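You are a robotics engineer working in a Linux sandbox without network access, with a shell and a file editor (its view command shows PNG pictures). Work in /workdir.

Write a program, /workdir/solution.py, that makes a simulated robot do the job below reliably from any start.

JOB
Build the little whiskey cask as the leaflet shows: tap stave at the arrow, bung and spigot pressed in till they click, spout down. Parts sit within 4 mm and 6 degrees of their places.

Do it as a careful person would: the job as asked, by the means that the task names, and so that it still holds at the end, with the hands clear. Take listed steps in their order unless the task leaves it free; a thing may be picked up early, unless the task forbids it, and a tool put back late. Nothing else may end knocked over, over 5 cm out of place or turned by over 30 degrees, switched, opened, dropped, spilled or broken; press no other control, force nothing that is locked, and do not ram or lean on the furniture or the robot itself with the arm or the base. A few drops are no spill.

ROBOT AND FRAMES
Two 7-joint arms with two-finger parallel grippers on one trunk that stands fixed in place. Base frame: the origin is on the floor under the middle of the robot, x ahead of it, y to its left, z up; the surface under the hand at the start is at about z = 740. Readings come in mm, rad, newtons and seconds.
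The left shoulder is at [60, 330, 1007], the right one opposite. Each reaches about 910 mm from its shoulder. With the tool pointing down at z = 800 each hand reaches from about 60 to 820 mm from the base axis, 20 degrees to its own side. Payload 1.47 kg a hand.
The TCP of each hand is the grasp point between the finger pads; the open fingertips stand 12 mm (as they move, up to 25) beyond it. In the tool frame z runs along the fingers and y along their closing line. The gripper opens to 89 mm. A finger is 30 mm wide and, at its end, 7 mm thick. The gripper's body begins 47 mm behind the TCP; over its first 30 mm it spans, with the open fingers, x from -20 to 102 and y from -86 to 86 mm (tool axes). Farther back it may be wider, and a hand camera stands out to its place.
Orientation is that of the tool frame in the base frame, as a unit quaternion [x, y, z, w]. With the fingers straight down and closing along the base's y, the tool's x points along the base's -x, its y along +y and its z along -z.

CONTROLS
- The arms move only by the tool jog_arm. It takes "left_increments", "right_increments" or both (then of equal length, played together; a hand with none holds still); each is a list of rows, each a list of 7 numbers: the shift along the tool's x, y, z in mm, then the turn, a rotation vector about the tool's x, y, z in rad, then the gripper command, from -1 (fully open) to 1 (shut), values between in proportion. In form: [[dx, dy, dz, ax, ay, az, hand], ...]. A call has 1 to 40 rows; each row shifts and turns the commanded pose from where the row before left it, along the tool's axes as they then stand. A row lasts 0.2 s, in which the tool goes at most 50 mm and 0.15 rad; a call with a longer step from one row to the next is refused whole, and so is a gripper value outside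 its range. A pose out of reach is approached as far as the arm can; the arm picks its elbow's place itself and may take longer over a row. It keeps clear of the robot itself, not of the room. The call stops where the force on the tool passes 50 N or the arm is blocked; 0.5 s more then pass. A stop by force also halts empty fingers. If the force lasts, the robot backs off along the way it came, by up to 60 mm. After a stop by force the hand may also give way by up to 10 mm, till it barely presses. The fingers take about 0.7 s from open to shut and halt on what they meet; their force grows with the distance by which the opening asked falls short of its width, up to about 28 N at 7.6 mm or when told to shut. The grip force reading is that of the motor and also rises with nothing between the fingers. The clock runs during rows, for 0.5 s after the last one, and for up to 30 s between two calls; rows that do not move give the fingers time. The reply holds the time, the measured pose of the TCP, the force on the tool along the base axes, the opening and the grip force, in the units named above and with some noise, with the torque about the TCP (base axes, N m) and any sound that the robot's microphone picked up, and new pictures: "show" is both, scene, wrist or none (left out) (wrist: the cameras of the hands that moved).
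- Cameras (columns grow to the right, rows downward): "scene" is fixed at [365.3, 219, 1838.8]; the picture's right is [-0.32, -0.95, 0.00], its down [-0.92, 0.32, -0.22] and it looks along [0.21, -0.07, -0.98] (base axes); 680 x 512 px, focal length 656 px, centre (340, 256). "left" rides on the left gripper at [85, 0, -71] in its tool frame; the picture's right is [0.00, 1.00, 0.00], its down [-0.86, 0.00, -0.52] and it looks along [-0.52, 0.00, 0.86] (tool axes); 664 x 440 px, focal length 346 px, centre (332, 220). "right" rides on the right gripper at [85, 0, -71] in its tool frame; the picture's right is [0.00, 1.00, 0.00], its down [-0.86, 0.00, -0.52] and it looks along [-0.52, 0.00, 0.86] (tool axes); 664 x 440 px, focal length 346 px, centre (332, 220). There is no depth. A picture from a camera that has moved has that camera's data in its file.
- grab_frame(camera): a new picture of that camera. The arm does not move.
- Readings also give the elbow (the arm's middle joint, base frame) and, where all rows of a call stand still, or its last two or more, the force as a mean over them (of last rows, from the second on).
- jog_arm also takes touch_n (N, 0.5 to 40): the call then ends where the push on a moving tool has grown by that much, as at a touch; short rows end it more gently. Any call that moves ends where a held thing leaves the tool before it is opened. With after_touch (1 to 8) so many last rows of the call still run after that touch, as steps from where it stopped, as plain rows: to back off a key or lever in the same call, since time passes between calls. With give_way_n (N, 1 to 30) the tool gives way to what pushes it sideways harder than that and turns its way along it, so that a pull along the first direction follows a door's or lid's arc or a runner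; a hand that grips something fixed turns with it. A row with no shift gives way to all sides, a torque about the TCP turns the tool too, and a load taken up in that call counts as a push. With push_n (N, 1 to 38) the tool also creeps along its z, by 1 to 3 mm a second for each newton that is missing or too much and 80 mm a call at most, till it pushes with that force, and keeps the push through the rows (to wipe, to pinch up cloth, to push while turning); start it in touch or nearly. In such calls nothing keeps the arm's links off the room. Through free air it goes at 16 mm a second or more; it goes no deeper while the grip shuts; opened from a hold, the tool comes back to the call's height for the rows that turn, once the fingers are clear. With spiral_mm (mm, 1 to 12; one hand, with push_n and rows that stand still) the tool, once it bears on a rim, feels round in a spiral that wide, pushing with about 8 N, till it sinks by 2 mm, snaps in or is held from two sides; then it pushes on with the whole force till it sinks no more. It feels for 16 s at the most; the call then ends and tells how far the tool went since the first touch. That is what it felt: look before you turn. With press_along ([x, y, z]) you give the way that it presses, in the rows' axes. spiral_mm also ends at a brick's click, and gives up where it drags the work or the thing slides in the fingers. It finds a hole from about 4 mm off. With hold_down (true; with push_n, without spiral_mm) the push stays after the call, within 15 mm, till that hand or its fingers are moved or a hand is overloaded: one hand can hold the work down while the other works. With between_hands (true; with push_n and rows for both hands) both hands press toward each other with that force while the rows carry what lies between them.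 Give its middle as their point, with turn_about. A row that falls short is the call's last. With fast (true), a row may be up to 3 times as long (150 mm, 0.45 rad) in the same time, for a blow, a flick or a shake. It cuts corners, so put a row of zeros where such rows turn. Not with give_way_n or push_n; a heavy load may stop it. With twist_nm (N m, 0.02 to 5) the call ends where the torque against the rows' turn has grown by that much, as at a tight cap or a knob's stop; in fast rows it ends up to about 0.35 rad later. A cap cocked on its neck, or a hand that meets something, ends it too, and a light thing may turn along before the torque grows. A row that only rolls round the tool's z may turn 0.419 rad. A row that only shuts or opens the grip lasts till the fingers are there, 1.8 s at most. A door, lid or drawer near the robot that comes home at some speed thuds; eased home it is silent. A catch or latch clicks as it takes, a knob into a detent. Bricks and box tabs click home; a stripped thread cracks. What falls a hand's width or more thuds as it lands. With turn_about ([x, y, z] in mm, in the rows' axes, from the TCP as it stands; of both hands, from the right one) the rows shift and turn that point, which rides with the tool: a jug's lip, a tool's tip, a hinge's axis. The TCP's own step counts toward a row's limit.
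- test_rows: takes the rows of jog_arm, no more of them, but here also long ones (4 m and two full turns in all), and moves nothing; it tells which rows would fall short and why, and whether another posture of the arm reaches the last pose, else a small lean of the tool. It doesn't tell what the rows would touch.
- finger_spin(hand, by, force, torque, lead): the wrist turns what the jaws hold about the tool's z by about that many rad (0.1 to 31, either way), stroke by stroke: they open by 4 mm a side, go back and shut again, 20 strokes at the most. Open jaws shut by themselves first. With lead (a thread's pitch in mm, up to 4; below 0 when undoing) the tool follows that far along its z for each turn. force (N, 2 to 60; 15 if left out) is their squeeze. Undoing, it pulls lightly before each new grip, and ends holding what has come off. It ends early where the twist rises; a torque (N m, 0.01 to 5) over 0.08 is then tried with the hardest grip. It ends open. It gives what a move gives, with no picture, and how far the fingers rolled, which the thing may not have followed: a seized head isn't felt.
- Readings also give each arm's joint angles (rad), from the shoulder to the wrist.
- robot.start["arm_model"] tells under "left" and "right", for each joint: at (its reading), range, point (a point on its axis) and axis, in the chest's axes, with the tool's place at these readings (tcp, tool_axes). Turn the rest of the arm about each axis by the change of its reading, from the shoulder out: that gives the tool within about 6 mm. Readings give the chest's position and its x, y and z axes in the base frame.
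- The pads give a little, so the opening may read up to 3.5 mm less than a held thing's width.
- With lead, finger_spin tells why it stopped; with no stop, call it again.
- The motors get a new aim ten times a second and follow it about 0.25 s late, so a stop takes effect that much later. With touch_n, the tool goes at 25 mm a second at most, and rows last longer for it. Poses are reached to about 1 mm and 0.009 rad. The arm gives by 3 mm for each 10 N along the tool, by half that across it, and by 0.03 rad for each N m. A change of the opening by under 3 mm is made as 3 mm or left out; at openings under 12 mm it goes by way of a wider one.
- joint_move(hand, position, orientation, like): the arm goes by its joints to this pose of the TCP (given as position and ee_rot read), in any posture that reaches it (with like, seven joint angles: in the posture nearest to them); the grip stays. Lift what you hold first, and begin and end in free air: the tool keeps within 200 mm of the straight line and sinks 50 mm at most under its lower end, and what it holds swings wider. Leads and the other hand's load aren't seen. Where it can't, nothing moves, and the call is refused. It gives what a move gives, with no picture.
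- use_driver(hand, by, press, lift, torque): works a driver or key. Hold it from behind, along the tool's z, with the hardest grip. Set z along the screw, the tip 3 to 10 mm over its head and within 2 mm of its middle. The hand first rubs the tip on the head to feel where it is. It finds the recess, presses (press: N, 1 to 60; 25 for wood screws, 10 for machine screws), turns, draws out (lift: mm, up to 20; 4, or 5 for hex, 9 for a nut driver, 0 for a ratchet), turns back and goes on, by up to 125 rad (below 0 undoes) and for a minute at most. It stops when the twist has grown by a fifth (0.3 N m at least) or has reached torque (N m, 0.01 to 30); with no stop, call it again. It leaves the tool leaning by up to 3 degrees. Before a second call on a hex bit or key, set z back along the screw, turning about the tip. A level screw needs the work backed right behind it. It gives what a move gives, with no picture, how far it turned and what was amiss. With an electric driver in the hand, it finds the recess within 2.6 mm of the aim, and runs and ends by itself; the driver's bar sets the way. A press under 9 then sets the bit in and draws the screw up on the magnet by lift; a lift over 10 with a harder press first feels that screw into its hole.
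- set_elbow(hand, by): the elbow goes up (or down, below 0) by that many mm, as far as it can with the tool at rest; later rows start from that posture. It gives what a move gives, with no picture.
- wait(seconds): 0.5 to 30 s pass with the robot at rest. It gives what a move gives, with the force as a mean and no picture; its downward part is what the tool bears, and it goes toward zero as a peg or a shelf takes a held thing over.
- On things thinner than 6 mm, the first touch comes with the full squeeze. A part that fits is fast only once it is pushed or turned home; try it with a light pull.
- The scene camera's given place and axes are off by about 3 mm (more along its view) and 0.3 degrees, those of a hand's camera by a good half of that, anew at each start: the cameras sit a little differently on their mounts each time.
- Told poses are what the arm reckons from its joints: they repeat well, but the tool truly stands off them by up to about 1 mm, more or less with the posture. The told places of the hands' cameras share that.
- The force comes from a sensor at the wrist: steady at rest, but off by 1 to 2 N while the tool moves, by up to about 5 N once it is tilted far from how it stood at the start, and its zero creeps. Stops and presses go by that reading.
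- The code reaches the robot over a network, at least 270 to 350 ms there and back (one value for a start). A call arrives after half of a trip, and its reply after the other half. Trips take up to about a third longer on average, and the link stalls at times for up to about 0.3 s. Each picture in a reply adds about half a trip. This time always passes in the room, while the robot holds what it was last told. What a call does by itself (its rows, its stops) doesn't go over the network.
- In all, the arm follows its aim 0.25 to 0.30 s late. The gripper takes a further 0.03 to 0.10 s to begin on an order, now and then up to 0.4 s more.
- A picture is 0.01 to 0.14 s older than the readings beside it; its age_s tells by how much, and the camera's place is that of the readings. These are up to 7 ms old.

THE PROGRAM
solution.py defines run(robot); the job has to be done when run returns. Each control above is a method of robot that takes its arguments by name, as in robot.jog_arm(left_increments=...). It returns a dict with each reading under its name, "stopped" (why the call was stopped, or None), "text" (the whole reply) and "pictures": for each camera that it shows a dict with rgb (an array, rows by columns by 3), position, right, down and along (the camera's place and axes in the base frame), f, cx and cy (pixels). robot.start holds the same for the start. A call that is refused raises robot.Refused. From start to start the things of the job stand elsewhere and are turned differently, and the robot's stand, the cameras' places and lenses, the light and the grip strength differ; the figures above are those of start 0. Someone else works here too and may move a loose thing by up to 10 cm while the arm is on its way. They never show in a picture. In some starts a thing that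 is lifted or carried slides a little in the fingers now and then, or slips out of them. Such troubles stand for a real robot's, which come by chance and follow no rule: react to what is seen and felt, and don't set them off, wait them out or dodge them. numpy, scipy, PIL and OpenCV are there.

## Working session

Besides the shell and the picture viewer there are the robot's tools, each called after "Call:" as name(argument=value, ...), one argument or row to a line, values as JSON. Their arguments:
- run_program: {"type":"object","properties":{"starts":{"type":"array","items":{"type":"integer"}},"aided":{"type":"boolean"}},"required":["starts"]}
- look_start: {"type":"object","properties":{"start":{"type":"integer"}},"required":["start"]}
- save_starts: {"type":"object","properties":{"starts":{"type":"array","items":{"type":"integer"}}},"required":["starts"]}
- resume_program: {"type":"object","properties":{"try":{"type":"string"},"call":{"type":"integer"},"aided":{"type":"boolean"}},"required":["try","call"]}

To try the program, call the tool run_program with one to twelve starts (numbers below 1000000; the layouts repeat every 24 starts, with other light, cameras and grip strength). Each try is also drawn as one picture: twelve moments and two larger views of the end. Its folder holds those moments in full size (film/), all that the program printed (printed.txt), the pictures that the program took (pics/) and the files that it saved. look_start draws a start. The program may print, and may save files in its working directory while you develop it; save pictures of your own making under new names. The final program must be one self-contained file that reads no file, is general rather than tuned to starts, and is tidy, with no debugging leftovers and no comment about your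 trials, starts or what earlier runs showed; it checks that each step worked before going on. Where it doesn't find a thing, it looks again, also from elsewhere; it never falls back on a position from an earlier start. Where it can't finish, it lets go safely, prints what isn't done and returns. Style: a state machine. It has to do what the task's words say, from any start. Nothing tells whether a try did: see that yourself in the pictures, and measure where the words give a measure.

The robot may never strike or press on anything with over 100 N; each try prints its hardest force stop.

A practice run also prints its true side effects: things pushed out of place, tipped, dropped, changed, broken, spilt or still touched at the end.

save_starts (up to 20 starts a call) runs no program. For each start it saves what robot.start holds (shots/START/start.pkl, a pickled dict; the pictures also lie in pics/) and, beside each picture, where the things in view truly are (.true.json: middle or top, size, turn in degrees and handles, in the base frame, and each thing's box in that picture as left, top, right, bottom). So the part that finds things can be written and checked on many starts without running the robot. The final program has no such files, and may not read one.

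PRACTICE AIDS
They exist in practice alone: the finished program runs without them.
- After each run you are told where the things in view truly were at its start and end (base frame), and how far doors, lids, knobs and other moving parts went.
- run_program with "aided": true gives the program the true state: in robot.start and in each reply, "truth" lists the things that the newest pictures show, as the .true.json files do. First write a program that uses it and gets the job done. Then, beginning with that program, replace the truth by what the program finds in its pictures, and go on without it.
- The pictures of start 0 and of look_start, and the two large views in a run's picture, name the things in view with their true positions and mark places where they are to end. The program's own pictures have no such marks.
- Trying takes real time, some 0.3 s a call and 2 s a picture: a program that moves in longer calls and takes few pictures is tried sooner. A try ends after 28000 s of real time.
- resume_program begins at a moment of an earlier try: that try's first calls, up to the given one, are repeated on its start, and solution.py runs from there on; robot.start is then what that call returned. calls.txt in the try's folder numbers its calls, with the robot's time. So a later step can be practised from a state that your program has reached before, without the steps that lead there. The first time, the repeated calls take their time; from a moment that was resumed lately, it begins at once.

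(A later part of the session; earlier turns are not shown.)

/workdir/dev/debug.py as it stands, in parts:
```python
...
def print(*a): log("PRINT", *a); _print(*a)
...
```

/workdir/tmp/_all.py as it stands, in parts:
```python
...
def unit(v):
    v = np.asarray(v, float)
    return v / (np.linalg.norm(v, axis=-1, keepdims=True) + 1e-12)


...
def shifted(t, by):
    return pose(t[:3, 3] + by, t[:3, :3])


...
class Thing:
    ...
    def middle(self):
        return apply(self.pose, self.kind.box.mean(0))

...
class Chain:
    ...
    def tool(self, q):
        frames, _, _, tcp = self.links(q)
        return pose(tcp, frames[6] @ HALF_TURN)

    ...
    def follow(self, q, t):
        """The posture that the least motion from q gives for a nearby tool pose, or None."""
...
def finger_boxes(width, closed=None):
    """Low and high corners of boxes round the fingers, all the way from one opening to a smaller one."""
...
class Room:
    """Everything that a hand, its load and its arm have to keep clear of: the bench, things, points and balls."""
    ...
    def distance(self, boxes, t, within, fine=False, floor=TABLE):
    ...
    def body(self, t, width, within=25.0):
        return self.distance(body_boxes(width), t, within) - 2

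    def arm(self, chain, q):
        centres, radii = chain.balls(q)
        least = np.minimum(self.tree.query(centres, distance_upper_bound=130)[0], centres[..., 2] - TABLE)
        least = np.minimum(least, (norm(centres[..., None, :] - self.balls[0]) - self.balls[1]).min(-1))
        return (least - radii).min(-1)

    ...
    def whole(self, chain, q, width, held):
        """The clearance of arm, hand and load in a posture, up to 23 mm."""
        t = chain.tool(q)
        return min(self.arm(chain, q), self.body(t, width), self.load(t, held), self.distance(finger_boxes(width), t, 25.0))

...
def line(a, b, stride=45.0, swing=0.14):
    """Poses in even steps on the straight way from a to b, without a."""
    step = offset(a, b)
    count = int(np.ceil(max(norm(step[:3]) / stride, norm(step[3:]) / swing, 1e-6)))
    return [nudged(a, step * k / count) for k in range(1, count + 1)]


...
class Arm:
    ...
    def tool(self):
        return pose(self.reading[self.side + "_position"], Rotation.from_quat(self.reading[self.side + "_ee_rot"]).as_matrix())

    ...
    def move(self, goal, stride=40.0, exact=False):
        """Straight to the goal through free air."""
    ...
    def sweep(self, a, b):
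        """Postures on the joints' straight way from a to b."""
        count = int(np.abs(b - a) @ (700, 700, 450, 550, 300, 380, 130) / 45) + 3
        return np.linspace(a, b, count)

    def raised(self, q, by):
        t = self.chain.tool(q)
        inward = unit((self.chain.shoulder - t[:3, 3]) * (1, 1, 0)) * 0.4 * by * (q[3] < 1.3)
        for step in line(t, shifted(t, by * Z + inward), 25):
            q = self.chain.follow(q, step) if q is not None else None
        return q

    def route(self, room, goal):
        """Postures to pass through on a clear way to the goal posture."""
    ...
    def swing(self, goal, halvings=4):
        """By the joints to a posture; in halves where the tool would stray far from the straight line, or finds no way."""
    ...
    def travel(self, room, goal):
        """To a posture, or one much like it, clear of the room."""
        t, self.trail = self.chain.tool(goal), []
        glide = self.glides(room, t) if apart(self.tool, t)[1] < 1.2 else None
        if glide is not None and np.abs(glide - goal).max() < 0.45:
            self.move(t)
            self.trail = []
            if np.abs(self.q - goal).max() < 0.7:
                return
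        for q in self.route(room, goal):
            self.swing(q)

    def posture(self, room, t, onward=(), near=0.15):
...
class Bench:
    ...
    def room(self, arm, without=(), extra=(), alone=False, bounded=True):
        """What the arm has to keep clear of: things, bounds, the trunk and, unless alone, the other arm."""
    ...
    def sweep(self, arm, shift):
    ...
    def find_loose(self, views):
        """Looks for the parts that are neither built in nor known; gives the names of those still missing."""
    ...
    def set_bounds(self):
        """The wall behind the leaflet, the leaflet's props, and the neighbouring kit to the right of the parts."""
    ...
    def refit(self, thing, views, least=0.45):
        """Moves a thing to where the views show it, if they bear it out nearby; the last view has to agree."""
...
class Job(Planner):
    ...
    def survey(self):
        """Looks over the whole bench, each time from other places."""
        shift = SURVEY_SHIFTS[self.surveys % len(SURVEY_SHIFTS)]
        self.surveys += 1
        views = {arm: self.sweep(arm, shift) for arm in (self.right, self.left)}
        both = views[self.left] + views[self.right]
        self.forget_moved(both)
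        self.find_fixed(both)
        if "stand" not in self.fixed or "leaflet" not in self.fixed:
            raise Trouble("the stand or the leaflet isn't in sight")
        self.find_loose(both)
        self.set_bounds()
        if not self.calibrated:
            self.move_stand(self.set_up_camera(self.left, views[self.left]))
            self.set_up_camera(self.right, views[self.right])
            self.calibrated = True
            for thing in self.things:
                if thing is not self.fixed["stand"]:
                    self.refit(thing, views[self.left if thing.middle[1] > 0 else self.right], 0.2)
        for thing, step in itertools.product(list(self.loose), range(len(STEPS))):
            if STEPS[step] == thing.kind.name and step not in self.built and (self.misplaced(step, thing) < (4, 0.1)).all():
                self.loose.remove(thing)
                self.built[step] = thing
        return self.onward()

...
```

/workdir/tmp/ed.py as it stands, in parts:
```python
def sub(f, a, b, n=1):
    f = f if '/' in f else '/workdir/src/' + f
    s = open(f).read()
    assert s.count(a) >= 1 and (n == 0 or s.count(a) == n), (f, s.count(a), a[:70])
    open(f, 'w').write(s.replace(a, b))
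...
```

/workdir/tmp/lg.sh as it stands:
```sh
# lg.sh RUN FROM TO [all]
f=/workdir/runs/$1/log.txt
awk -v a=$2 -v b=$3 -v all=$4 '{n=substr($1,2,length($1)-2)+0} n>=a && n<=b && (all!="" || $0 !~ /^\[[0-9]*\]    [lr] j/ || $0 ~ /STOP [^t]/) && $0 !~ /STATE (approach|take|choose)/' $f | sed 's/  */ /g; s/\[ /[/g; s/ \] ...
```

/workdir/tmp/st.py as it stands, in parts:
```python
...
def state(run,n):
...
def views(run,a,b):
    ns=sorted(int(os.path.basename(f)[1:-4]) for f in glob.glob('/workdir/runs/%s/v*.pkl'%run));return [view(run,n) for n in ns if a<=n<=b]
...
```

```bash
cd /workdir; cat src/70_bench.py src/75_plan.py
```

```text
# ---------------------------------------------------------------- what is known of the bench

# Camera places and the points that they look at, to see all of the bench from two sides at least.
SURVEY = {"right": [((400, -250), (440, -210)), ((580, -280), (600, -230)), ((720, -200), (770, -180)),
                    ((620, -40), (660, -60)), ((430, -50), (460, -80))],
          "left": [((390, 170), (440, 190)), ((570, 130), (590, 170)), ((740, 180), (770, 200)),
                   ((770, 450), (800, 430)), ((570, 490), (590, 430)), ((390, 460), (450, 410))]}
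BENCH_LOW, BENCH_HIGH = np.array([240, -460, TABLE]), np.array([1020, 680, TABLE])
PARTS = {"head": 1, "iron hoop": 1, "copper hoop": 1, "brass hoop": 1, "spigot": 1, "bung": 1, "oak stave": 8}

# The leaflet's steps, and each part's place in the stand's frame.
STEPS = ["tap stave"] + ["oak stave"] * 7 + ["iron hoop", "copper hoop", "brass hoop", "head", "bung", "spigot"]
IRON_STEP, HEAD_STEP, BUNG_STEP, SPIGOT_STEP = 8, 11, 12, 13
PLACES = [turn(2, (k - 2) * np.pi / 4) @ pose((0, APOTHEM + 9.1, GROOVE_FLOOR + 62.5)) for k in range(8)]
PLACES += [pose((GROOVE_FLOOR + height) * Z) for height in (69.3, 89.8, 111, 117, 145.3)] + [pose((62.6, 0, 66), HALF_TURN)]
STAVE_TOPS, HEAD_TOP = GROOVE_FLOOR + 125, 28.3
CASK = Shape(*(apply(place, stave_rings()) for place in PLACES[:8]))
NEARBY = (1, 1, 1, 0.015, 0.015, 0.015)
GLARE = 0.55  # the share of a known thing's colour that glare may wash out


def sheet(rings, spacing=12.0):
    return surface_points(Shape(rings, spacing=1e3).quads, spacing)


class Bench:
    """The things on the bench, and the looking that keeps that knowledge fresh."""

    def __init__(self, robot):
        reading = dict(robot.start)
        self.left, self.right = Arm(robot, "left", reading), Arm(robot, "right", reading)
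        self.left.other, self.right.other = self.right, self.left
        self.fixed = {}  # stand, rack, holder and leaflet by name
        self.loose = []
        self.built = {}  # the parts of the cask by their steps
        # Until the bench has been seen, all the room that things could take up is out of bounds.
        self.bounds = sheet([block((200, 1100), (-650, 750), [TABLE])[0], block((200, 1100), (-650, 750), [885])[0]])
        self.bounds = np.r_[self.bounds, sheet([block((780, 1100), (-650, 750), [TABLE])[0], block((930, 1100), (-650, 750), [1010])[0]])]
        self.side = 0.0  # how far to the right the job's things reach
        self.strays = np.zeros((0, 3))  # oak that no stave accounts for

    @property
    def things(self):
        return [*self.fixed.values(), *self.loose, *self.built.values()]

    @property
    def stand(self):
        return self.fixed["stand"].pose

    def place(self, step):
        return self.stand @ PLACES[step]

    def misplaced(self, step, thing):
        """How far a part is from a step's place, in mm and rad."""
        place = self.place(step)
        if thing.kind.round:
            place = pose(place[:3, 3], frame(place[:3, 2], thing.pose[:3, 0]))
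        return np.array(apart(thing.pose, place))

    def all_of(self, name):
        return [thing for thing in self.loose if name in (thing.kind.name, thing.kind.family)]

    def room(self, arm, without=(), extra=(), alone=False, bounded=True):
        """What the arm has to keep clear of: things, bounds, the trunk and, unless alone, the other arm."""
        points, things = [self.bounds[:len(self.bounds) * bounded], self.strays], [*self.things, *extra]
        centres, radii = grid([-20], [0], np.arange(700, 1150, 80)), np.full(6, 150)
        if not alone:
            other = arm.other
            points.append(apply(other.tool, surface_points(box_quads(other.boxes()), 7)))
            things += [other.load] if other.held else []
            more = other.chain.balls(other.q)
            centres, radii = np.r_[centres, more[0]], np.r_[radii, more[1] + 10]
        return Room([thing for thing in things if thing not in without], np.concatenate(points), (centres, radii))

    def screens(self, *shown):
        """The surfaces that may hide those things: all others, and what the hands hold."""
        return quads_of([thing for thing in self.things if thing not in shown] + [arm.load for arm in (self.left, self.right) if arm.held])

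    # ------------------------------------------------------------ getting about

    def park(self, arm):
        """Out of the other arm's way, high over its own side of the bench."""
        if abs(arm.tool[1, 3]) < 380 or arm.tool[2, 3] < 980:
            room = self.room(arm)
            q, _ = arm.posture(room, pose((420, 430 * np.sign(arm.chain.shoulder[1]), 1030), frame(0.3 * X - Z, X)), near=0)
            if q is not None:
                arm.travel(room, q)

    def go(self, arm, q, onward=()):
        """To a posture; the other arm makes way for that and for the onward tool poses."""
        postures = [q]
        for t in [step for a, b in zip([arm.chain.tool(q), *onward], onward) for step in line(a, b)]:
            postures += [posture for posture in [arm.chain.follow(postures[-1], t)] if posture is not None]
        if arm.crowded(postures + list(np.linspace(arm.q, q, 6)[1:])):
            self.park(arm.other)
        arm.travel(self.room(arm), q)

    def look(self, arm, target, eyes, without=()):
        """A view of the target from the handiest of the eyes, or None where there is none."""
        room = self.room(arm)
        q = arm.viewpoint(room, self.room(arm, without, alone=True, bounded=False), np.asarray(target, float), eyes)
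        if q is None:
            return None
        arm.travel(room, q)
        if not arm.held and arm.width < WIDE - 4:
            arm.grip(WIDE)
        return arm.snap()

    def side_view(self, arm, thing, away_from=()):
        """A close view of a thing from a side that differs from those of the given eyes."""
        eyes = []
        for angle, (rise, distance) in itertools.product(np.arange(8) * np.pi / 4, ((1.15, 215), (0.85, 230), (1.05, 290))):
            way = np.cos(rise) * heading(angle) + np.sin(rise) * Z
            likeness = max((way @ unit(eye - thing.middle) for eye in away_from), default=0)
            eyes.append((thing.middle + way * distance, 8 * max(0, likeness - 0.7) + (distance - 215) / 100))
        return self.look(arm, thing.middle, eyes, [thing])

    # ------------------------------------------------------------ surveying

    def sweep(self, arm, shift):
        self.park(arm.other)
        views = []
        for place, aim in SURVEY[arm.side]:
            eye = np.r_[np.add(place, shift), 1110]
            inward = unit((arm.chain.shoulder - eye) * (1, 1, 0))
            views.append(self.look(arm, np.r_[aim, TABLE], [(eye + inward * by, by / 30) for by in (0, 25, 50, 90)], self.things))
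        return [v for v in views if v]

    def search(self, name, views, most=1, least=0.5, height=135):
        """Only the hoops and the head are looked for as far right as the neighbouring kit."""
        low = BENCH_LOW if KINDS[name].family in ("hoop", "head") else np.maximum(BENCH_LOW, (0, -250, 0))
        return find(KINDS[name], views, low, BENCH_HIGH + height * Z, self.things, most, least)

    def forget_moved(self, views):
        """Drops from its lists what the views no longer show in its place."""
        if "stand" in self.fixed:
            stand = self.fixed["stand"]
            seen = refined(stand.kind, stand.pose, views, self.screens(stand))
            if seen.score < 0.3:
                seen = next(iter(find(stand.kind, views, BENCH_LOW, BENCH_HIGH + 45 * Z, (), 1, 0.2)), seen)
            if seen.score > 0.2 and np.dot(apart(seen.pose, stand.pose), (1, 60)) > 2.5:
                self.move_stand(seen.pose)
        self.fixed = {name: thing for name, thing in self.fixed.items() if name == "stand" or self.recheck(thing, views)}
        self.loose = [thing for thing in self.loose if self.recheck(thing, views, 0.5)]
        for step in sorted(self.built, reverse=True):
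            if step < BUNG_STEP and not self.recheck(self.built[step], views, 0.3):
                del self.built[step]
            elif step >= IRON_STEP:
                break  # what went in before is held fast by this part

    def find_fixed(self, views):
        for name, height in (("stand", 45), ("rack", 10), ("holder", 8), ("leaflet", 135)):
            if name not in self.fixed:
                self.fixed.update({name: thing for thing in self.search(name, views, least=0.22, height=height)})

    def find_loose(self, views):
        """Looks for the parts that are neither built in nor known; gives the names of those still missing."""
        missing, tall = [], 135 + 55 * bool(self.built)
        for name, count in PARTS.items():
            kind = KINDS[name]
            count -= sum(thing.kind is kind or thing.kind.family == kind.family == "stave" for thing in self.things)
            if count > 0:
                least, height = (0.5, tall) if kind.family == "stave" else (0.38, tall if self.built else 60)
                found = self.search(name, views, count, least, height)
                self.loose += found
                missing += [name] * (count - len(found))
        if not any(thing.kind.name == "tap stave" for thing in self.things):
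            self.tell_tap_stave(views)
        hull = Hull(KINDS["oak stave"], views, BENCH_LOW, BENCH_HIGH + tall * Z, self.things) if "oak stave" in missing else None
        self.strays = np.zeros((0, 3)) if hull is None else hull.solid_points()
        return missing

    def tell_tap_stave(self, views):
        """The tap stave is the one with brass where the boss would be."""
        shares = []
        for stave in self.all_of("stave"):
            points = apply(stave.pose @ BOSS, ring(8.3, 0.5, 10))
            facing = [v for v in views if unit(apply(inv(stave.pose @ BOSS), v.eye))[2] > 0.2]
            uv = [v.project(points[~v.hidden(points, self.screens(stave))]) for v in facing]
            seen = sum(sample(v.open, u).sum() for v, u in zip(facing, uv))
            brass = sum(sample(v.open - v.misfit(BOSS_BRASS), u).sum() for v, u in zip(facing, uv))
            shares.append((brass / (seen + 3), stave))
        share, stave = max(shares, key=lambda pair: pair[0], default=(0, None))
        if share > 0.3:
            stave.kind = KINDS["tap stave"]

    def set_bounds(self):
        """The wall behind the leaflet, the leaflet's props, and the neighbouring kit to the right of the parts."""
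        leaflet = self.fixed["leaflet"].pose
        foot, wall = leaflet[0, 3] - 100, leaflet[0, 3] + 105
        side = self.side = min(self.side, *(thing.dots[:, 1].min() - 32 for thing in self.things))
        self.bounds = np.concatenate([
            apply(leaflet, sheet([block((-94, 96), (-210, 210), [0])[0], block((55, 60), (-210, 210), [260])[0]], 7)),
            grid([wall], np.arange(-650, 750, 12), np.arange(TABLE, 1350, 12)),
            sheet(block((500, wall), (side - 350, side), (TABLE, 862))),
            sheet([block((foot, wall), (side - 450, side - 60), [TABLE])[0], block((foot + 150, wall), (side - 450, side - 60), [1005])[0]])])

    def set_up_camera(self, arm, views):
        """Calibrates the hand's camera on the stand, seen with the hand turned three ways; gives the stand's pose."""
        self.park(arm.other)
        stand, room = self.fixed["stand"], self.room(arm)
        out = (stand.pose[:3, 3] - arm.chain.shoulder) * (1, 1, 0)
        middle = stand.pose[:3, 3] - unit(out) * max(0, norm(out) - 650)
        views = list(views)
        for angle in (-1.6, 0, 1.6):
            for height in (150, 190, 230):
                q, _ = arm.posture(room, pose(middle + height * Z, frame(-Z, heading(bearing(out) + angle))))
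                if q is not None and room.whole(arm.chain, q, WIDE, None) > 15:
                    arm.travel(room, q)
                    views.append(arm.snap())
                    break
        t, arm.mount = calibrate(STAND, stand.pose, views, arm.mount, self.screens(stand), tool=inv(arm.camera))
        return t

    # ------------------------------------------------------------ keeping track

    def refit(self, thing, views, least=0.45):
        """Moves a thing to where the views show it, if they bear it out nearby; the last view has to agree."""
        screens = self.screens(thing)
        new = (settled if thing in self.loose else refined)(thing.kind, thing.pose, views, screens, tint=GLARE)
        shown = views[-1].shown_edges(thing.kind.shape, new.pose, screens)
        agreed = views[-1].agreement(thing.kind.shape, new.pose, shown) + 5 > 0.7 * least * shown[1].sum()
        if new.score > least and agreed:
            thing.pose, thing.score = new.pose, new.score
        return new.score > least and agreed

    def recheck(self, thing, views, least=0.22):
        """Whether the views leave a thing where it was; its pose follows what they show of a small shift."""
        screens, core = self.screens(thing), thing.core
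        shown = sum(sample(v.open, v.project(core[~v.hidden(core, screens)])).sum() for v in views) / len(core)
        if shown < 0.9:
            return True
        new = refined(thing.kind, thing.pose, views, screens, np.minimum(NEARBY, thing.kind.slack).tolist(), tint=GLARE / 2)
        if new.score > max(0.45, 0.8 * thing.score) and thing not in self.built.values():
            thing.pose = new.pose
        return new.score > least

    def move_stand(self, t):
        motion = t @ inv(self.stand)
        for thing in (self.fixed["stand"], *self.built.values()):
            thing.pose = motion @ thing.pose

    def watch(self, arm):
        """Has the arm's camera watch the stand from its own side, and follows the stand if that has shifted."""
        stand, sign, posted = self.fixed["stand"], np.sign(arm.chain.shoulder[1]), arm.post is not None
        eyes = [(stand.pose[:3, 3] + heading(sign * angle) * out + 0.58 * out * Z, abs(angle - 1.95) + (out - 345) / 60)
                for angle in (1.95, 1.7, 2.2, 1.45) for out in (345, 420)]
        view = arm.snap() if posted else self.look(arm, stand.pose[:3, 3] + (-45, -20 * sign, 120), eyes, self.things)
        if view is None:
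            raise Trouble(f"the {arm.side} camera has no place to watch from")
        screens = self.screens(stand)
        seen = refined(stand.kind, stand.pose, [view], screens)
        if seen.score < 0.2:
            raise Trouble("the stand isn't where it was")
        if np.dot(apart(seen.pose, stand.pose), (1, 60)) > (1.5 if posted else 5):
            self.move_stand(seen.pose)
        if not posted:
            arm.post = calibrate(STAND, stand.pose, [view], arm.mount, screens, PINNED)[1]

    def check_load(self, arm, views):
        """Measures how the held thing sits between the fingers."""
        arm.check_hold()
        kind, tool = arm.held.kind, arm.tool
        screens, pads = quads_of(self.things), pose(Z * (fingertip(arm.width) - 12))
        best = refined(kind, arm.load.pose, views, screens, IN_HAND, tool[:3, :3], GLARE)
        for angle, slide in itertools.product((0, 0.1, -0.1, 0.22, -0.22, 0.4, -0.4), (0, 5, 11, 18)):
            if best.score < 0.62 and (angle or slide) and slide < kind.size / 5:
                t = shifted(tool @ pads @ turn(1, angle) @ inv(pads) @ arm.held.pose, -slide * Z)
                thing = refined(kind, t, views, screens, IN_HAND, tool[:3, :3], GLARE)
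                best = thing if thing.score > best.score + 0.03 else best
        if best.score < 0.38:
            raise Trouble(f"the {kind.name} can't be made out in the hand")
        arm.held = Thing(kind, inv(tool) @ best.pose, best.score)


# ---------------------------------------------------------------- deciding what to take, how, and where to put it

# How a thing may be set down to be taken anew: its turn about x, and what speaks against that.
# A head that is stood aslant on its rim lies down with its knob up.
STANCES = {"stave": [(0, 0), (np.pi / 2, 4), (-np.pi / 2, 4)], "bung": [(np.pi / 2, 2), (-np.pi / 2, 2)],
           "hoop": [(0, 3)], "head": [(0, 3), (1.3, 7), (-1.3, 7)]}
SPINS = [turn(2, k * np.pi / 6) for k in range(12)]
# Where the spigot rests upright with its spout in a hole: in the holder's ring, or at either end of a socket of the rack.
SEATS = {"holder": [pose((0, -28, 29.6)) @ spin @ pose(19.4 * X) for spin in SPINS],
         "rack": [pose((x, y, 29)) @ spin @ pose(30.7 * X) for x, y in SOCKETS for spin in SPINS[3::6]]}


class Planner(Bench):
    """Plans on what is known of the bench, and moves nothing."""

    @property
    def due(self):
        """The leaflet's first step that is still to do, or None."""
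        return next((step for step in range(len(STEPS)) if step not in self.built), None)

    def usual_arm(self, kind):
        return self.right if kind.family in ("hoop", "head") else self.left

    def ways_in(self, step, tool):
        """The ways into a step's place with the tool so on the part: a cost, and the part's poses from free air on."""
        place, family = self.place(step), KINDS[STEPS[step]].family
        if family == "stave":
            # Leaning in on the way down, about its foot, it takes less of the arm's reach.
            low, foot = place @ pose((0, 7, 22)), pose(-62.5 * Z)
            return [(2 * lean, [low @ pose((0, 55 * lean, 128)) @ foot @ turn(0, lean) @ inv(foot), low, place]) for lean in (0, 0.14, 0.28)]
        if family == "spigot":
            return [(0, [place @ pose(start) for start in ((-45, 0, 25), (-24, 0, 0), (0, 0, 0))])]
        # The fingertips have to stay above the staves, or the head's knob.
        tips = apply(tool, grid((-15.6, 15.6), (-9, 9), [fingertip(10)]))[:, 2].min()
        floor = STAVE_TOPS - PLACES[step][2, 3] if family == "hoop" else 0
        end = shifted(place, max(0, floor + 1.5 - tips) * Z)
        return [(0, [shifted(end @ spin, 35 * Z), end @ spin]) for spin in SPINS]

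    def free_spots(self, arm, thing):
        """Places on the bench near the arm that will need the thing, with their cost and the room round them."""
        points = thinned(np.concatenate([self.strays] + [other.dots for other in self.things if other is not thing]), 7)
        usual = self.usual_arm(thing.kind)
        home = np.array([410, np.sign(usual.chain.shoulder[1]) * (270 if arm is usual else 90)])
        places = grid(np.arange(340, 620, 20), np.arange(-380, 540, 20))
        gaps = np.minimum(cKDTree(points[:, :2]).query(places)[0], norm(places - self.stand[:2, 3]) - 90)
        tall = points[points[:, 2] > TABLE + 55, :2]
        wide = np.minimum(gaps, cKDTree(tall).query(places)[0] - 45) if len(tall) else gaps
        costs = norm(places - home) / 200 + 25 / np.clip(wide, 1, 90) + 1e3 * (wide < 36)
        spots = []
        for k in np.argsort(costs):
            if costs[k] < 3 and len(spots) < 6 and all(norm(places[k] - place) > 55 for place, _, _ in spots):
                spots.append((places[k], costs[k], gaps[k]))
        return spots

    def seats(self, spigot):
        """Some free seats from which the spigot can be taken to its place."""
        arm, seats = self.usual_arm(spigot.kind), []
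        every = [base.pose @ seat for name, base in self.fixed.items() for seat in SEATS.get(name, [])]
        for seat in sorted(every, key=lambda t: -min(arm.chain.slack(t @ turn(0, np.pi)), 120) - norm((t - self.stand)[:2, 3]) / 3):
            free = all(norm(other.dots - seat[:3, 3]).min() > 45 for other in self.loose if other is not spigot)
            if free and len(seats) < 5 and sum(apart(seat, other)[1] < 0.7 for other in seats) < 2:
                seats += [seat] * bool(self.grasp_for(arm, Thing(spigot.kind, seat), self.room(arm, [spigot], alone=True), True, [], 7))
        return seats

    def ways_down(self, arm, thing):
        """The same for setting a thing down where it can be taken anew."""
        if thing.kind.family == "spigot":
            return [(2, [shifted(seat, 45 * Z), seat]) for seat in self.seats(thing)]
        ways = []
        for (place, cost, gap), (angle, extra) in itertools.product(self.free_spots(arm, thing), STANCES[thing.kind.family]):
            corners = apply(turn(0, angle), thing.kind.shape.corners)
            if gap > norm(corners[:, :2]).max() + 10 and not (angle and thing.laid):
                goals = [pose(np.r_[place, TABLE - corners[:, 2].min()]) @ spin @ turn(0, angle) for spin in SPINS]
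                ways += [(cost + extra, [shifted(goal, 45 * Z), goal]) for goal in goals]
        return ways

    def best_way(self, arm, room, tool, width, ways):
        """The cheapest of the ways that the arm can go with the tool so on its load: cost, first posture and poses."""
        best = np.inf, None, None
        for extra, poses in sorted(ways, key=lambda way: way[0]):
            tools = [t @ tool for t in poses] + [backed(poses[-1] @ tool, 50)]
            if extra + 0.3 < best[0] and tools[-1][2, 2] < -0.2 and arm.chain.slack(np.array(tools)).min() > 2:
                gap = min(room.body(t, width + 12, 14) for t in tools)
                if gap > 2 and room.fingers(tools[-2], width + 12, width, 1) > -1.5:
                    q, cost = arm.posture(room, tools[0], tools[1:], near=0.05)
                    best = min(best, (cost + extra + 4 / gap - 0.33, q, poses), key=lambda option: option[0])
        return best

    def at_hand(self, thing):
        """Whether setting the thing down anew could bring nothing."""
        arm = self.usual_arm(thing.kind)
        upright = thing.tilt < 0.06 and abs(thing.skin[:, 2].min() - TABLE) < 3
        return upright and norm((thing.middle - arm.chain.shoulder)[:2]) < 520 and norm((thing.middle - self.stand[:3, 3])[:2]) > 140

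    def grasp_for(self, arm, thing, room, due, down, ceiling):
        """The best grasp to put a thing in its place, if it is due, or else to set it down by one of those ways."""
        step, kind = self.due, thing.kind
        aside = -2.0 if kind.family == "stave" and (step - 1) % 8 in self.built and (step + 1) % 8 not in self.built else 0.0

        def finish(grasp):
            tool, cost = squared(kind, grasp.pose), np.inf
            if grasp.final and due:
                cost = self.best_way(arm, room, tool, grasp.width, self.ways_in(step, tool))[0]
            grasp.final = cost < np.inf
            return cost if grasp.final else self.best_way(arm, room, tool, grasp.width, down)[0]

        return best_grasp(arm, thing, [g for g in grasps_of(kind, aside) if down or g.final and due], room, finish, ceiling)

    def plan_grasp(self, arm, thing, due, ceiling=np.inf):
        down = [] if self.at_hand(thing) else self.ways_down(arm, thing)
        return self.grasp_for(arm, thing, self.room(arm, [thing], alone=True), due, down, ceiling)

    def plan_poke(self, arm, point, way, alone):
        """The posture 30 mm short of pushing the shut fingertips on a point along a direction, and the tool's pose there."""
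        room, best = self.room(arm, alone=alone), (np.inf, None, None)
        for lean, spin, roll in itertools.product(rad([0, 14, 28, 42, 56]), SPINS, SPINS[::3]):
            r = frame(way, Z + 0.01 * X) @ (spin @ turn(1, lean) @ roll)[:3, :3]
            tool = pose(point, r) @ pose(-np.sign((way @ r).round(2)) * (14.6, 6, fingertip(0)))
            start = shifted(tool, -30 * way)
            if 3 * lean + 0.3 < best[0] and r[2, 2] < -0.3 and min(room.body(t, 0) for t in (tool, start)) > 12:
                q, cost = arm.posture(room, start, [shifted(tool, 15 * way)], near=0.05)
                best = min(best, (cost + 3 * lean, q, tool), key=lambda option: option[0])
        if best[1] is None:
            raise Trouble(f"the {arm.side} hand can't get at the cask")
        return best[1:]

    def plan_slide(self, arm, thing, due, ceiling=np.inf):
        """The best slide after which the thing can be taken."""
        def grasp_after(moved):
            kept, thing.pose = thing.pose, moved.pose
            grasp = self.plan_grasp(arm, thing, due)
            thing.pose = kept
            return grasp

        lying = abs(thing.pose[2, 2]) < 0.4 if thing.kind.family == "stave" else thing.tilt < 0.3
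        if thing.kind.size < 100 or not lying or ceiling < np.inf:
            return None
        return best_slide(arm, thing, grasps_of(thing.kind), self.room(arm, [thing], alone=True), grasp_after)

    def hemmed_in(self):
        """The loose things that could no longer be taken once the cask stands."""
        cask = [Thing(KINDS[STEPS[step]], self.place(step)) for step in range(8)]
        return [thing for thing in self.loose if thing.kind.name != "tap stave" and thing.kind.family != "spigot"
                and norm((thing.middle - self.stand[:3, 3])[:2]) < 230
                and not any(best_grasp(arm, thing, grasps_of(thing.kind), self.room(arm, [thing], cask, alone=True), lambda grasp: 0, 9)
                            for arm in (self.usual_arm(thing.kind), self.usual_arm(thing.kind).other))]

    def candidates(self):
        """Rounds of (planner, thing, whether it is due) to try in turn, till one of a round has a plan."""
        wanted, staves = self.all_of(STEPS[self.due]), self.all_of("stave")
        leaning = [stave for stave in staves if not propped_by(stave, self.fixed.values())
                   and propped_by(stave, [t for t in self.things if t is not stave])]
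        leaners = {stave: [other for other in leaning if other is not stave and norm(other.middle - stave.middle) < 130
                           and not propped_by(other, [t for t in self.things if t not in (stave, other)])] for stave in staves}
        free = [thing for thing in wanted if not leaners.get(thing)]
        upon = [other for thing in wanted for other in leaners.get(thing, []) if other not in wanted]
        near = [other for other in self.loose if other not in wanted and any(norm(other.middle - t.middle) < 150 for t in wanted)]
        rounds = [(self.plan_grasp, self.hemmed_in() if not self.built else []), (self.plan_grasp, free), (self.plan_grasp, upon),
                  (self.plan_grasp, [thing for thing in wanted if thing not in free]), (self.plan_slide, wanted),
                  (self.plan_grasp, near), (self.plan_slide, near)]
        return [[(planner, thing, thing in wanted) for thing in things] for planner, things in rounds]

    def next_move(self):
        """The arm, the thing, its planner and the plan for what comes next; or None."""
        for options in self.candidates():
            for usual in (True, False):
                best = None
                for planner, thing, due in sorted(options, key=lambda option: option[1].tilt):
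                    arm = self.usual_arm(thing.kind) if usual else self.usual_arm(thing.kind).other
                    plan = functools.partial(planner, arm, thing, due)
                    action = plan(best[3].cost if best else np.inf)
                    best = (arm, thing, plan, action) if action else best
                if best:
                    return best
        return None
```

```bash
cd /workdir; cat tmp/st.py; bash tmp/sm.sh 021_start264 | tail -22 | cut -c1-170; ls runs/021_start264 | grep state | tail -5
```

```text
"""load a dumped state into a dry job"""
from dry import *
def state(run,n):
    r=Fake();j=Job(r);r.job=j;r.state=None
    st,_,d,arms,fixed,loose,built=pickle.load(open('/workdir/runs/%s/state%04d.pkl'%(run,n),'rb'));un=lambda p:Thing(KINDS[p[0]],p[1],p[2])
    j.left.reading.update(d.pop("reading")); j.hand=getattr(j,d.pop("hand")); j.action=Grasp(SAME,0,0,d.pop("final"))
    j.__dict__.update(d); j.fixed={p[0]:un(p) for p in fixed}; j.loose=[un(p) for p in loose]; j.built={k:un(p) for k,p in built.items()}
    j.set_bounds()
    for a in (j.left,j.right):
        a.camera,a.mount,a.post,a.aim,a.opening,held,a.held_width=arms[a.side][:7]; a.held=held and un(held)
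    return j,st
def view(run,n):
    d=pickle.load(open('/workdir/runs/%s/v%03d.pkl'%(run,n),'rb'));t=d['told'];rgb=cv2.imdecode(d['png'],1)
    c=d.get('lens') or LENS(run,d['side'])
    v=View(dict(position=t[:3,3],along=t[:3,2],right=t[:3,0],rgb=rgb,f=c[0],cx=c[1],cy=c[2]),inv(t)@d['pose'],[d['screens']]);v.rgb=rgb;v.d=d
    return v
def LENS(run,side):
    import json
    for f in sorted(glob.glob('/workdir/runs/%s/pics/*%s*.json'%(run,side))):
        c=json.load(open(f));return c['f'],c['cx'],c['cy']
def views(run,a,b):
    ns=sorted(int(os.path.basename(f)[1:-4]) for f in glob.glob('/workdir/runs/%s/v*.pkl'%run));return [view(run,n) for n in ns if a<=n<=b]
def states(run): return sorted(int(os.path.basename(f)[5:-4]) for f in glob.glob('/workdir/runs/%s/state*.pkl'%run))
== 021_start264
41:Ltap(543,459 c1) =>0 76:L(532,387 c1) =>1 111:L(594,481 t89 c6)~ 144:L(381,258 c1) =>2 176:L(689,482 t89 c6)~ 207:L(380,259 c1) =>3 240:L(510,320 t9 c4)~
  [263] approach: no clear way for the left arm
  [263] survey: no clear way for the left arm
  [263] survey: no clear way for the left arm
  [263] survey: no clear way for the left arm
  [263] survey: no clear way for the left arm
  [263] survey: no clear way for the left arm
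  [263] END recover built 4 real 537
state0202.pkl
state0215.pkl
state0235.pkl
state0247.pkl
state0263.pkl
```

```bash
cd /workdir; sed -n 95,230p src/40_arm.py
```

```text
                + 8 * np.clip(0.4 - self.leeway(q), 0, None) + 3 * np.clip(0.45 - np.abs(q[..., 5]), 0, None)
                + 0.1 * np.abs(q[..., 6]))


def fingertip(width):
    """How far the fingertips stand beyond the TCP."""
    return np.sqrt(57 ** 2 - (width / 2 - 8.3) ** 2) - 32


def both_sides(boxes):
    boxes = np.array(boxes, float)
    return np.concatenate([boxes, np.sort(boxes * np.array([1, -1, 1])[:, None], axis=2)]).transpose(0, 2, 1)


def finger_boxes(width, closed=None):
    """Low and high corners of boxes round the fingers, all the way from one opening to a smaller one."""
    closed = width if closed is None else closed
    inner, outer, tip, back = closed / 2, width / 2, fingertip(closed), fingertip(width)
    return both_sides([[(-15.6, 15.6), (inner, outer + 7), (back - 40, tip)],
                       [(-8, 8), (inner + 2, outer + 13), (back - 45, tip - 9)],
                       [(-12, 12), (inner + 1, outer + 18), (back - 57, tip - 37)]])


def body_boxes(width):
    """The same for the fingers' links, the gripper's body and the camera."""
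    tip, span = fingertip(width), 51.5 + 0.39 * width
    links = both_sides([[(-16, 16), (width / 2, (span + width / 2 + 18) / 2), (-90, tip - 52)],
                        [(-16, 16), (width / 2, span), (-95, -27 - 0.33 * width)]])
    return np.concatenate([links, np.array([[(-26, 26), (-51, 51), (-95, -47)], [(-38, 38), (-51, 51), (-155, -85)],
                                            [(-57, -30), (-18, 18), (-119, -79)], [(68, 112), (-17, 17), (-102, -62)],
                                            [(30, 85), (-10, 10), (-130, -80)]]).transpose(0, 2, 1)])


def box_quads(boxes):
    rings = np.array([block(*box.T) for box in boxes])
    ahead = np.roll(rings, -1, axis=2)
    sides = np.stack([rings[:, 0], ahead[:, 0], ahead[:, 1], rings[:, 1]], axis=2)
    return np.concatenate([sides.reshape(-1, 4, 3), rings[:, 1], rings[:, 0, ::-1]])


def box_distance(boxes, t, points, within):
    """The least distance, up to within, of points (3, n) from boxes in the frame t; below 0 inside."""
    local = t[:3, :3].T @ (points - t[:3, 3:])
    inside = (local > boxes[:, 0].min(0)[:, None] - within) & (local < boxes[:, 1].max(0)[:, None] + within)
    local = local[:, inside[0] & inside[1] & inside[2]]
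    out = np.abs(local[:, None] - boxes.mean(1).T[..., None]) - (boxes[:, 1] - boxes[:, 0]).T[..., None] / 2
    most = np.maximum(np.maximum(out[0], out[1]), out[2])
    near = most < within
    return np.min(norm(np.maximum(out[:, near], 0).T) + np.minimum(most[near], 0), initial=within)


class Room:
    """Everything that a hand, its load and its arm have to keep clear of: the bench, things, points and balls."""

    def __init__(self, things, points, balls):
        self.things, self.points, self.balls = things, points, balls
        self.tree = cKDTree(np.concatenate([points] + [thing.dots for thing in things]), balanced_tree=False)
        self.patches = {}

    def fine(self):
        return np.concatenate([self.points] + [thing.skin for thing in self.things]).T.copy()

    def patch(self, point, radius, fine=False):
        """The points (3, n) within the radius of a point, and some more."""
        centre, radius = np.round(point / 40) * 40, np.ceil(radius / 20) * 20 + 35
        key = (*centre, radius, fine)
        if key not in self.patches:
            if len(self.patches) > 300:
                self.patches.clear()
            self.patches[key] = (self.fine[:, np.square(self.fine - centre[:, None]).sum(0) < radius ** 2] if fine else
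                                 self.tree.data[self.tree.query_ball_point(centre, radius)].T.copy())
        return self.patches[key]

    def distance(self, boxes, t, within, fine=False, floor=TABLE):
        middle, half = boxes.mean(1), (boxes[:, 1] - boxes[:, 0]) / 2
        centres, radii = self.balls
        out = np.maximum(0, np.abs(apply(inv(t), centres)[:, None] - middle) - half)
        least = min(within, (norm(out).min(1) - radii).min(), (apply(t, middle)[:, 2] - half @ np.abs(t[2, :3])).min() - floor)
        low, high = boxes[:, 0].min(0), boxes[:, 1].max(0)
        points = self.patch(apply(t, (low + high) / 2), norm(high - low) / 2 + within, fine)
        return min(least, box_distance(boxes, t, points, max(least, 0.0)))

    def fingers(self, t, width, closed=None, within=6.0):
        """The fingers' clearance; they may brush the bench."""
        return self.distance(finger_boxes(width, closed), t, within, fine=True, floor=TABLE - 1.5)

    def body(self, t, width, within=25.0):
        return self.distance(body_boxes(width), t, within) - 2

    def arm(self, chain, q):
        centres, radii = chain.balls(q)
        least = np.minimum(self.tree.query(centres, distance_upper_bound=130)[0], centres[..., 2] - TABLE)
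        least = np.minimum(least, (norm(centres[..., None, :] - self.balls[0]) - self.balls[1]).min(-1))
        return (least - radii).min(-1)

    def load(self, t, held, within=25.0):
        return self.distance(held.kind.box[None], t @ held.pose, within) if held else within

    def sight(self, eye, target):
        """Whether nothing stands in the line of sight, short of the target itself."""
        ray = target + unit(eye - target) * np.arange(35, norm(eye - target), 6)[:, None]
        return (self.tree.query(ray, distance_upper_bound=8)[0].min() > 7
                and (norm(ray[:, None] - self.balls[0]) > self.balls[1]).all())

    def whole(self, chain, q, width, held):
        """The clearance of arm, hand and load in a posture, up to 23 mm."""
        t = chain.tool(q)
        return min(self.arm(chain, q), self.body(t, width), self.load(t, held), self.distance(finger_boxes(width), t, 25.0))

    def relief(self):
        """How high things stand over the bench, in cells of 2 mm."""
        heights = np.zeros((750, 750), np.float32)
        cells = np.clip(np.round((self.fine[:2] + [[0], [750]]) / 2).astype(int), 0, 749)
        np.maximum.at(heights, tuple(cells), self.fine[2] - TABLE)
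        return cv2.morphologyEx(heights, cv2.MORPH_CLOSE, np.ones((5, 5), np.uint8))

    def buried(self, points):
        """How far the points lie under the tops of the things there."""
        cells = np.clip(np.round((points[..., :2] + (0, 750)) / 2).astype(int), 0, 749)
        return self.relief[cells[..., 0], cells[..., 1]] + TABLE - points[..., 2]


def line(a, b, stride=45.0, swing=0.14):
    """Poses in even steps on the straight way from a to b, without a."""
    step = offset(a, b)
    count = int(np.ceil(max(norm(step[:3]) / stride, norm(step[3:]) / swing, 1e-6)))
    return [nudged(a, step * k / count) for k in range(1, count + 1)]


def backed(t, by):
    """The tool drawn back along its own axis."""
    return t @ pose(-by * Z)
```

```bash
cd /workdir/tmp; cat > x1.py <<'E'
from st import *
j,st=state('021_start264',263);print(st)
a=j.left;room=j.room(a)
print(a.q.round(2),a.tool.round(2),a.width,a.opening)
t=a.chain.tool(a.q)
print('arm',room.arm(a.chain,a.q),'body',room.body(t,max(a.width,a.opening)),'fing',room.distance(finger_boxes(a.width),t,25.0))
for th in j.things:
    r=Room([th],np.zeros((0,3))+5000 if 0 else np.array([[5000.,0,0]]),(np.array([[5000.,0,0]]),np.array([1.])))
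    w=r.whole(a.chain,a.q,a.width,None)
    if w<23: print(th.kind.name,th.middle.round(),round(th.tilt,2),w)
for by in (70,150):
    q=a.raised(a.q,by);print(by,q if q is None else [round(room.whole(a.chain,p,a.width,None),1) for p in a.sweep(a.q,q)])
print(j.right.tool[:3,3], len(j.strays))
E
python3 x1.py; W=150 bash lg.sh 021_start264 236 264 | tail -30
```

```text
recover
[ 0.24 -0.27 -0.16  2.63  0.19  0.79 -1.62] [[ -0.01  -1.    -0.02 400.86]
 [ -0.98   0.01  -0.17 268.18]
 [  0.17   0.02  -0.98 869.85]
 [  0.     0.     0.     1.  ]] 64.8 65.30971839193603
arm 139.5315285248621 body 23.0 fing 13.084006397936147
oak stave [400. 258. 803.] 0.01 13.084006397936147
70 [np.float64(13.1), np.float64(12.3), np.float64(14.1), np.float64(19.9), 23.0, 23.0, 23.0, 23.0, 23.0]
150 [np.float64(13.1), np.float64(10.8), np.float64(15.0), 23.0, 23.0, 23.0, 23.0, 23.0, 23.0, 23.0, 23.0, 23.0, 23.0, 23.0]
[420.15 -90.32 952.59] 0
[240] refit oak stave True 0.67 [509.9 319.8 808.1] tilt 9.2 [-0.7 -0.4 0.7 0.6 0.4 0.4] ERR [0.9 -1.2 0.1]
[240] TAKE left oak stave [510. 320. 808.] tilt 9 cost 4.0 final 0 width 45.3 open 61.3 at [0. 1.9 17.5] way [0. -0.17 -0.98] down 19
[245] feel left -0.1
[247] STATE set_down built 4 real 513
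[252] load 0.68 [-0.9 -0.2 -0.7 0.9 -0.4 -0.] ERR [0.3 -1.2 0.5]
[257] load 0.69 [-0. -0.1 -0.8 0. 0.4 -0.3] ERR [-0.1 -0.3 2.1]
[259] feel left 2.4
[263] refit oak stave True 0.69 [400.2 258.4 802.6] tilt 0.6 [-0.1 -1.6 -1.5 0.6 0. -1.] ERR [0.2 -0.6 0.6]
[263] PRINT approach: no clear way for the left arm
[263] STATE recover built 4 real 536
[263] STATE survey built 4 real 536
[263] PRINT survey: no clear way for the left arm
[263] STATE recover built 4 real 536
[263] STATE survey built 4 real 536
[263] PRINT survey: no clear way for the left arm
[263] STATE recover built 4 real 537
[263] STATE survey built 4 real 537
[263] PRINT survey: no clear way for the left arm
[263] STATE recover built 4 real 537
[263] STATE survey built 4 real 537
[263] PRINT survey: no clear way for the left arm
[263] STATE recover built 4 real 537
[263] STATE survey built 4 real 537
[263] PRINT survey: no clear way for the left arm
[263] END recover built 4 real 537
```

```bash
cd /workdir/tmp; cat ed.py; cat > x2.py <<'E'
from ed import *
sub('50_move','''        for q in self.route(room, goal):
            self.swing(q)
''','''        try:
            way = self.route(room, goal)
        except Trouble:
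            self.escape(room)
            way = self.route(room, goal)
        for q in way:
            self.swing(q)

    def escape(self, room):
        """The short straight move that wins most distance from what is round the hand."""
        width, back = max(self.width, self.opening), -self.tool[:3, 2]
        inward = unit((self.chain.shoulder - self.tool[:3, 3]) * (1, 1, 0))
        best, most = None, -np.inf
        for way, by in itertools.product((back, Z, unit(Z + inward), inward), (30, 60, 100)):
            path, goal = [self.q], shifted(self.tool, by * way)
            for t in line(self.tool, goal, 10):
                path.append(None if path[-1] is None else self.chain.follow(path[-1], t))
            if path[-1] is not None:
                gaps = [room.whole(self.chain, q, width, self.held) for q in path]
                if min(gaps) > min(gaps[0] - 1.5, 6) and min(gaps) + gaps[-1] + by / 100 > most:
                    best, most = goal, min(gaps) + gaps[-1] + by / 100
        if best is not None:
            self.move(best, stride=15)
            self.trail = []
''')
sub('80_job','''                    self.refit(thing, views[self.left if thing.middle[1] > 0 else self.right], 0.2)
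''','''                    self.refit(thing, views[self.left if thing.middle[1] > 0 else self.right], 0.2)
            self.find_loose(both)
            self.set_bounds()
''')
E
python3 x2.py; grep -n "def calibrate" -A28 ../src/20_view.py; W=170 bash lg.sh 021_start273 395 436 | tail -24
```

```text
def sub(f, a, b, n=1):
    f = f if '/' in f else '/workdir/src/' + f
    s = open(f).read()
    assert s.count(a) >= 1 and (n == 0 or s.count(a) == n), (f, s.count(a), a[:70])
    open(f, 'w').write(s.replace(a, b))
def between(f, a, z, b):
    """replace from the start of a up to (not including) z"""
    f = f if '/' in f else '/workdir/src/' + f
    s = open(f).read()
    assert s.count(a) == 1, (f, s.count(a), a[:70])
    i = s.index(a); j = s.index(z, i + len(a)) if z else len(s)
    open(f, 'w').write(s[:i] + b + s[j:])
204:def calibrate(shape, t, views, mount, screens, slack=FLAT, tool=None):
205-    """Finds how a hand's camera sits on its mount from views of one thing.
206-
207-    With tool, the pose of the tool in the told camera's frame, the open fingers serve as a second mark.
208-    """
209-    prior = np.diag(1 / np.square(np.r_[slack, [2.0] * 3, [0.004] * 3, [0.15] * 3, [0.01] * 3]))
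210-    first, fingers, trust = t, np.eye(4), 2 / len(views)
211-    for reach in (5, 3, 2, 1.5, 1.2, 1):
212-        parts = []
213-        for v in views:
214-            v.pose = v.told @ mount
215-            marks = [(shape, t, v.shown_edges(shape, t, screens))]
216-            if tool is not None:
217-                k, weights = v.shown_edges(FINGERS, v.told @ tool @ fingers, bare=True)
218-                marks.append((FINGERS, v.told @ tool @ fingers, (k, trust * weights * (FINGERS.points[k, 2] > -24))))
219-            for mark, at, shown in marks:
220-                if len(shown[0]):
221-                    slope, miss, weights = v.pulls(mark, at, shown, reach)
222-                    lever = slope[:, 3:] + np.cross(at[:3, 3] - v.eye, slope[:, :3])
223-                    by_mount = -np.c_[slope[:, :3], lever] @ np.kron(np.eye(2), v.told[:3, :3])
224-                    by_fingers = slope @ np.kron(np.eye(2), at[:3, :3]) * (mark is FINGERS)
225-                    slope = slope * (mark is shape)
226-                    own = slope[:, :3] @ v.doubt(t[:3, 3]) * (len(views) > 1)
227-                    parts.append((np.c_[slope, by_mount, by_fingers], miss, weights, own))
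228-        if parts:
229-            step = best_step(parts, prior, np.r_[offset(t, first), offset(mount, SAME), offset(fingers, SAME)], reach)
230-            t, mount, fingers = nudged(t, step[:6]), nudged(mount, step[6:12]), nudged(fingers, step[12:])
231-    for v in views:
232-        v.pose = v.told @ mount
[398] load 0.64 [2.4 0.1 0.8 -0. 0.4 -1.] ERR [-1.3 -0.3 -1.]
[402] feel left 0.4
[404] load 0.53 [0. 0.2 -0.5 -0.4 -0.3 0.6] ERR [-1.4 -0.9 -0.6]
[404] sighted True [0.2 0.6 -0. -0. -0. -0.1]
[408] feel left -0.2
[409] feel left 1.1
[413] refit oak stave True 0.59 [612.5 84.9 825.3] tilt 2.0 [-0.7 -2.1 -1.1 -2.2 -0.4 0.5] ERR [-0.5 -3.1 -0.7]
[413] CONFIRM 5 ok ERR [-0.5 -2.1 0.5] stand ERR [-0.8 -1.1 -0.2]
[419] refit oak stave True 0.69 [795.9 258.4 766.4] tilt 87.9 [0.2 0.4 -0.3 -0.5 -0.4 0.] ERR [-1.1 0.4 -1.6]
[419] STATE slide built 6 real 919
[419] TAKE left oak stave [796. 258. 766.] tilt 88 cost 0.5 SLIDE [-50.8 -48.2 0. 0. 0. 0.]
[425] feel left 7.0
[431] refit oak stave False 0.69 [746.5 210.6 742.] tilt 87.3 [0. 0. 0. 0. 0. 0.] ERR [-36.5 -10.4 -6.]
[431] PRINT slide: the oak stave didn't slide as it should
[431] STATE recover built 6 real 943
[431] STATE survey built 6 real 943Traceback (most recent call last):
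  File "/workdir/tmp/x2.py", line 2, in <module>
    sub('50_move','''        for q in self.route(room, goal):
    ~~~^^^^^^^^^^^^^^^^^^^^^^^^^^^^^^^^^^^^^^^^^^^^^^^^^^^^^^
                self.swing(q)
                ^^^^^^^^^^^^^
    ...<23 lines>...
                self.trail = []
                ^^^^^^^^^^^^^^^
    ''')
    ^^^^
  File "/workdir/tmp/ed.py", line 3, in sub
    s = open(f).read()
        ~~~~^^^
FileNotFoundError: [Errno 2] No such file or directory: '/workdir/src/50_move'
```

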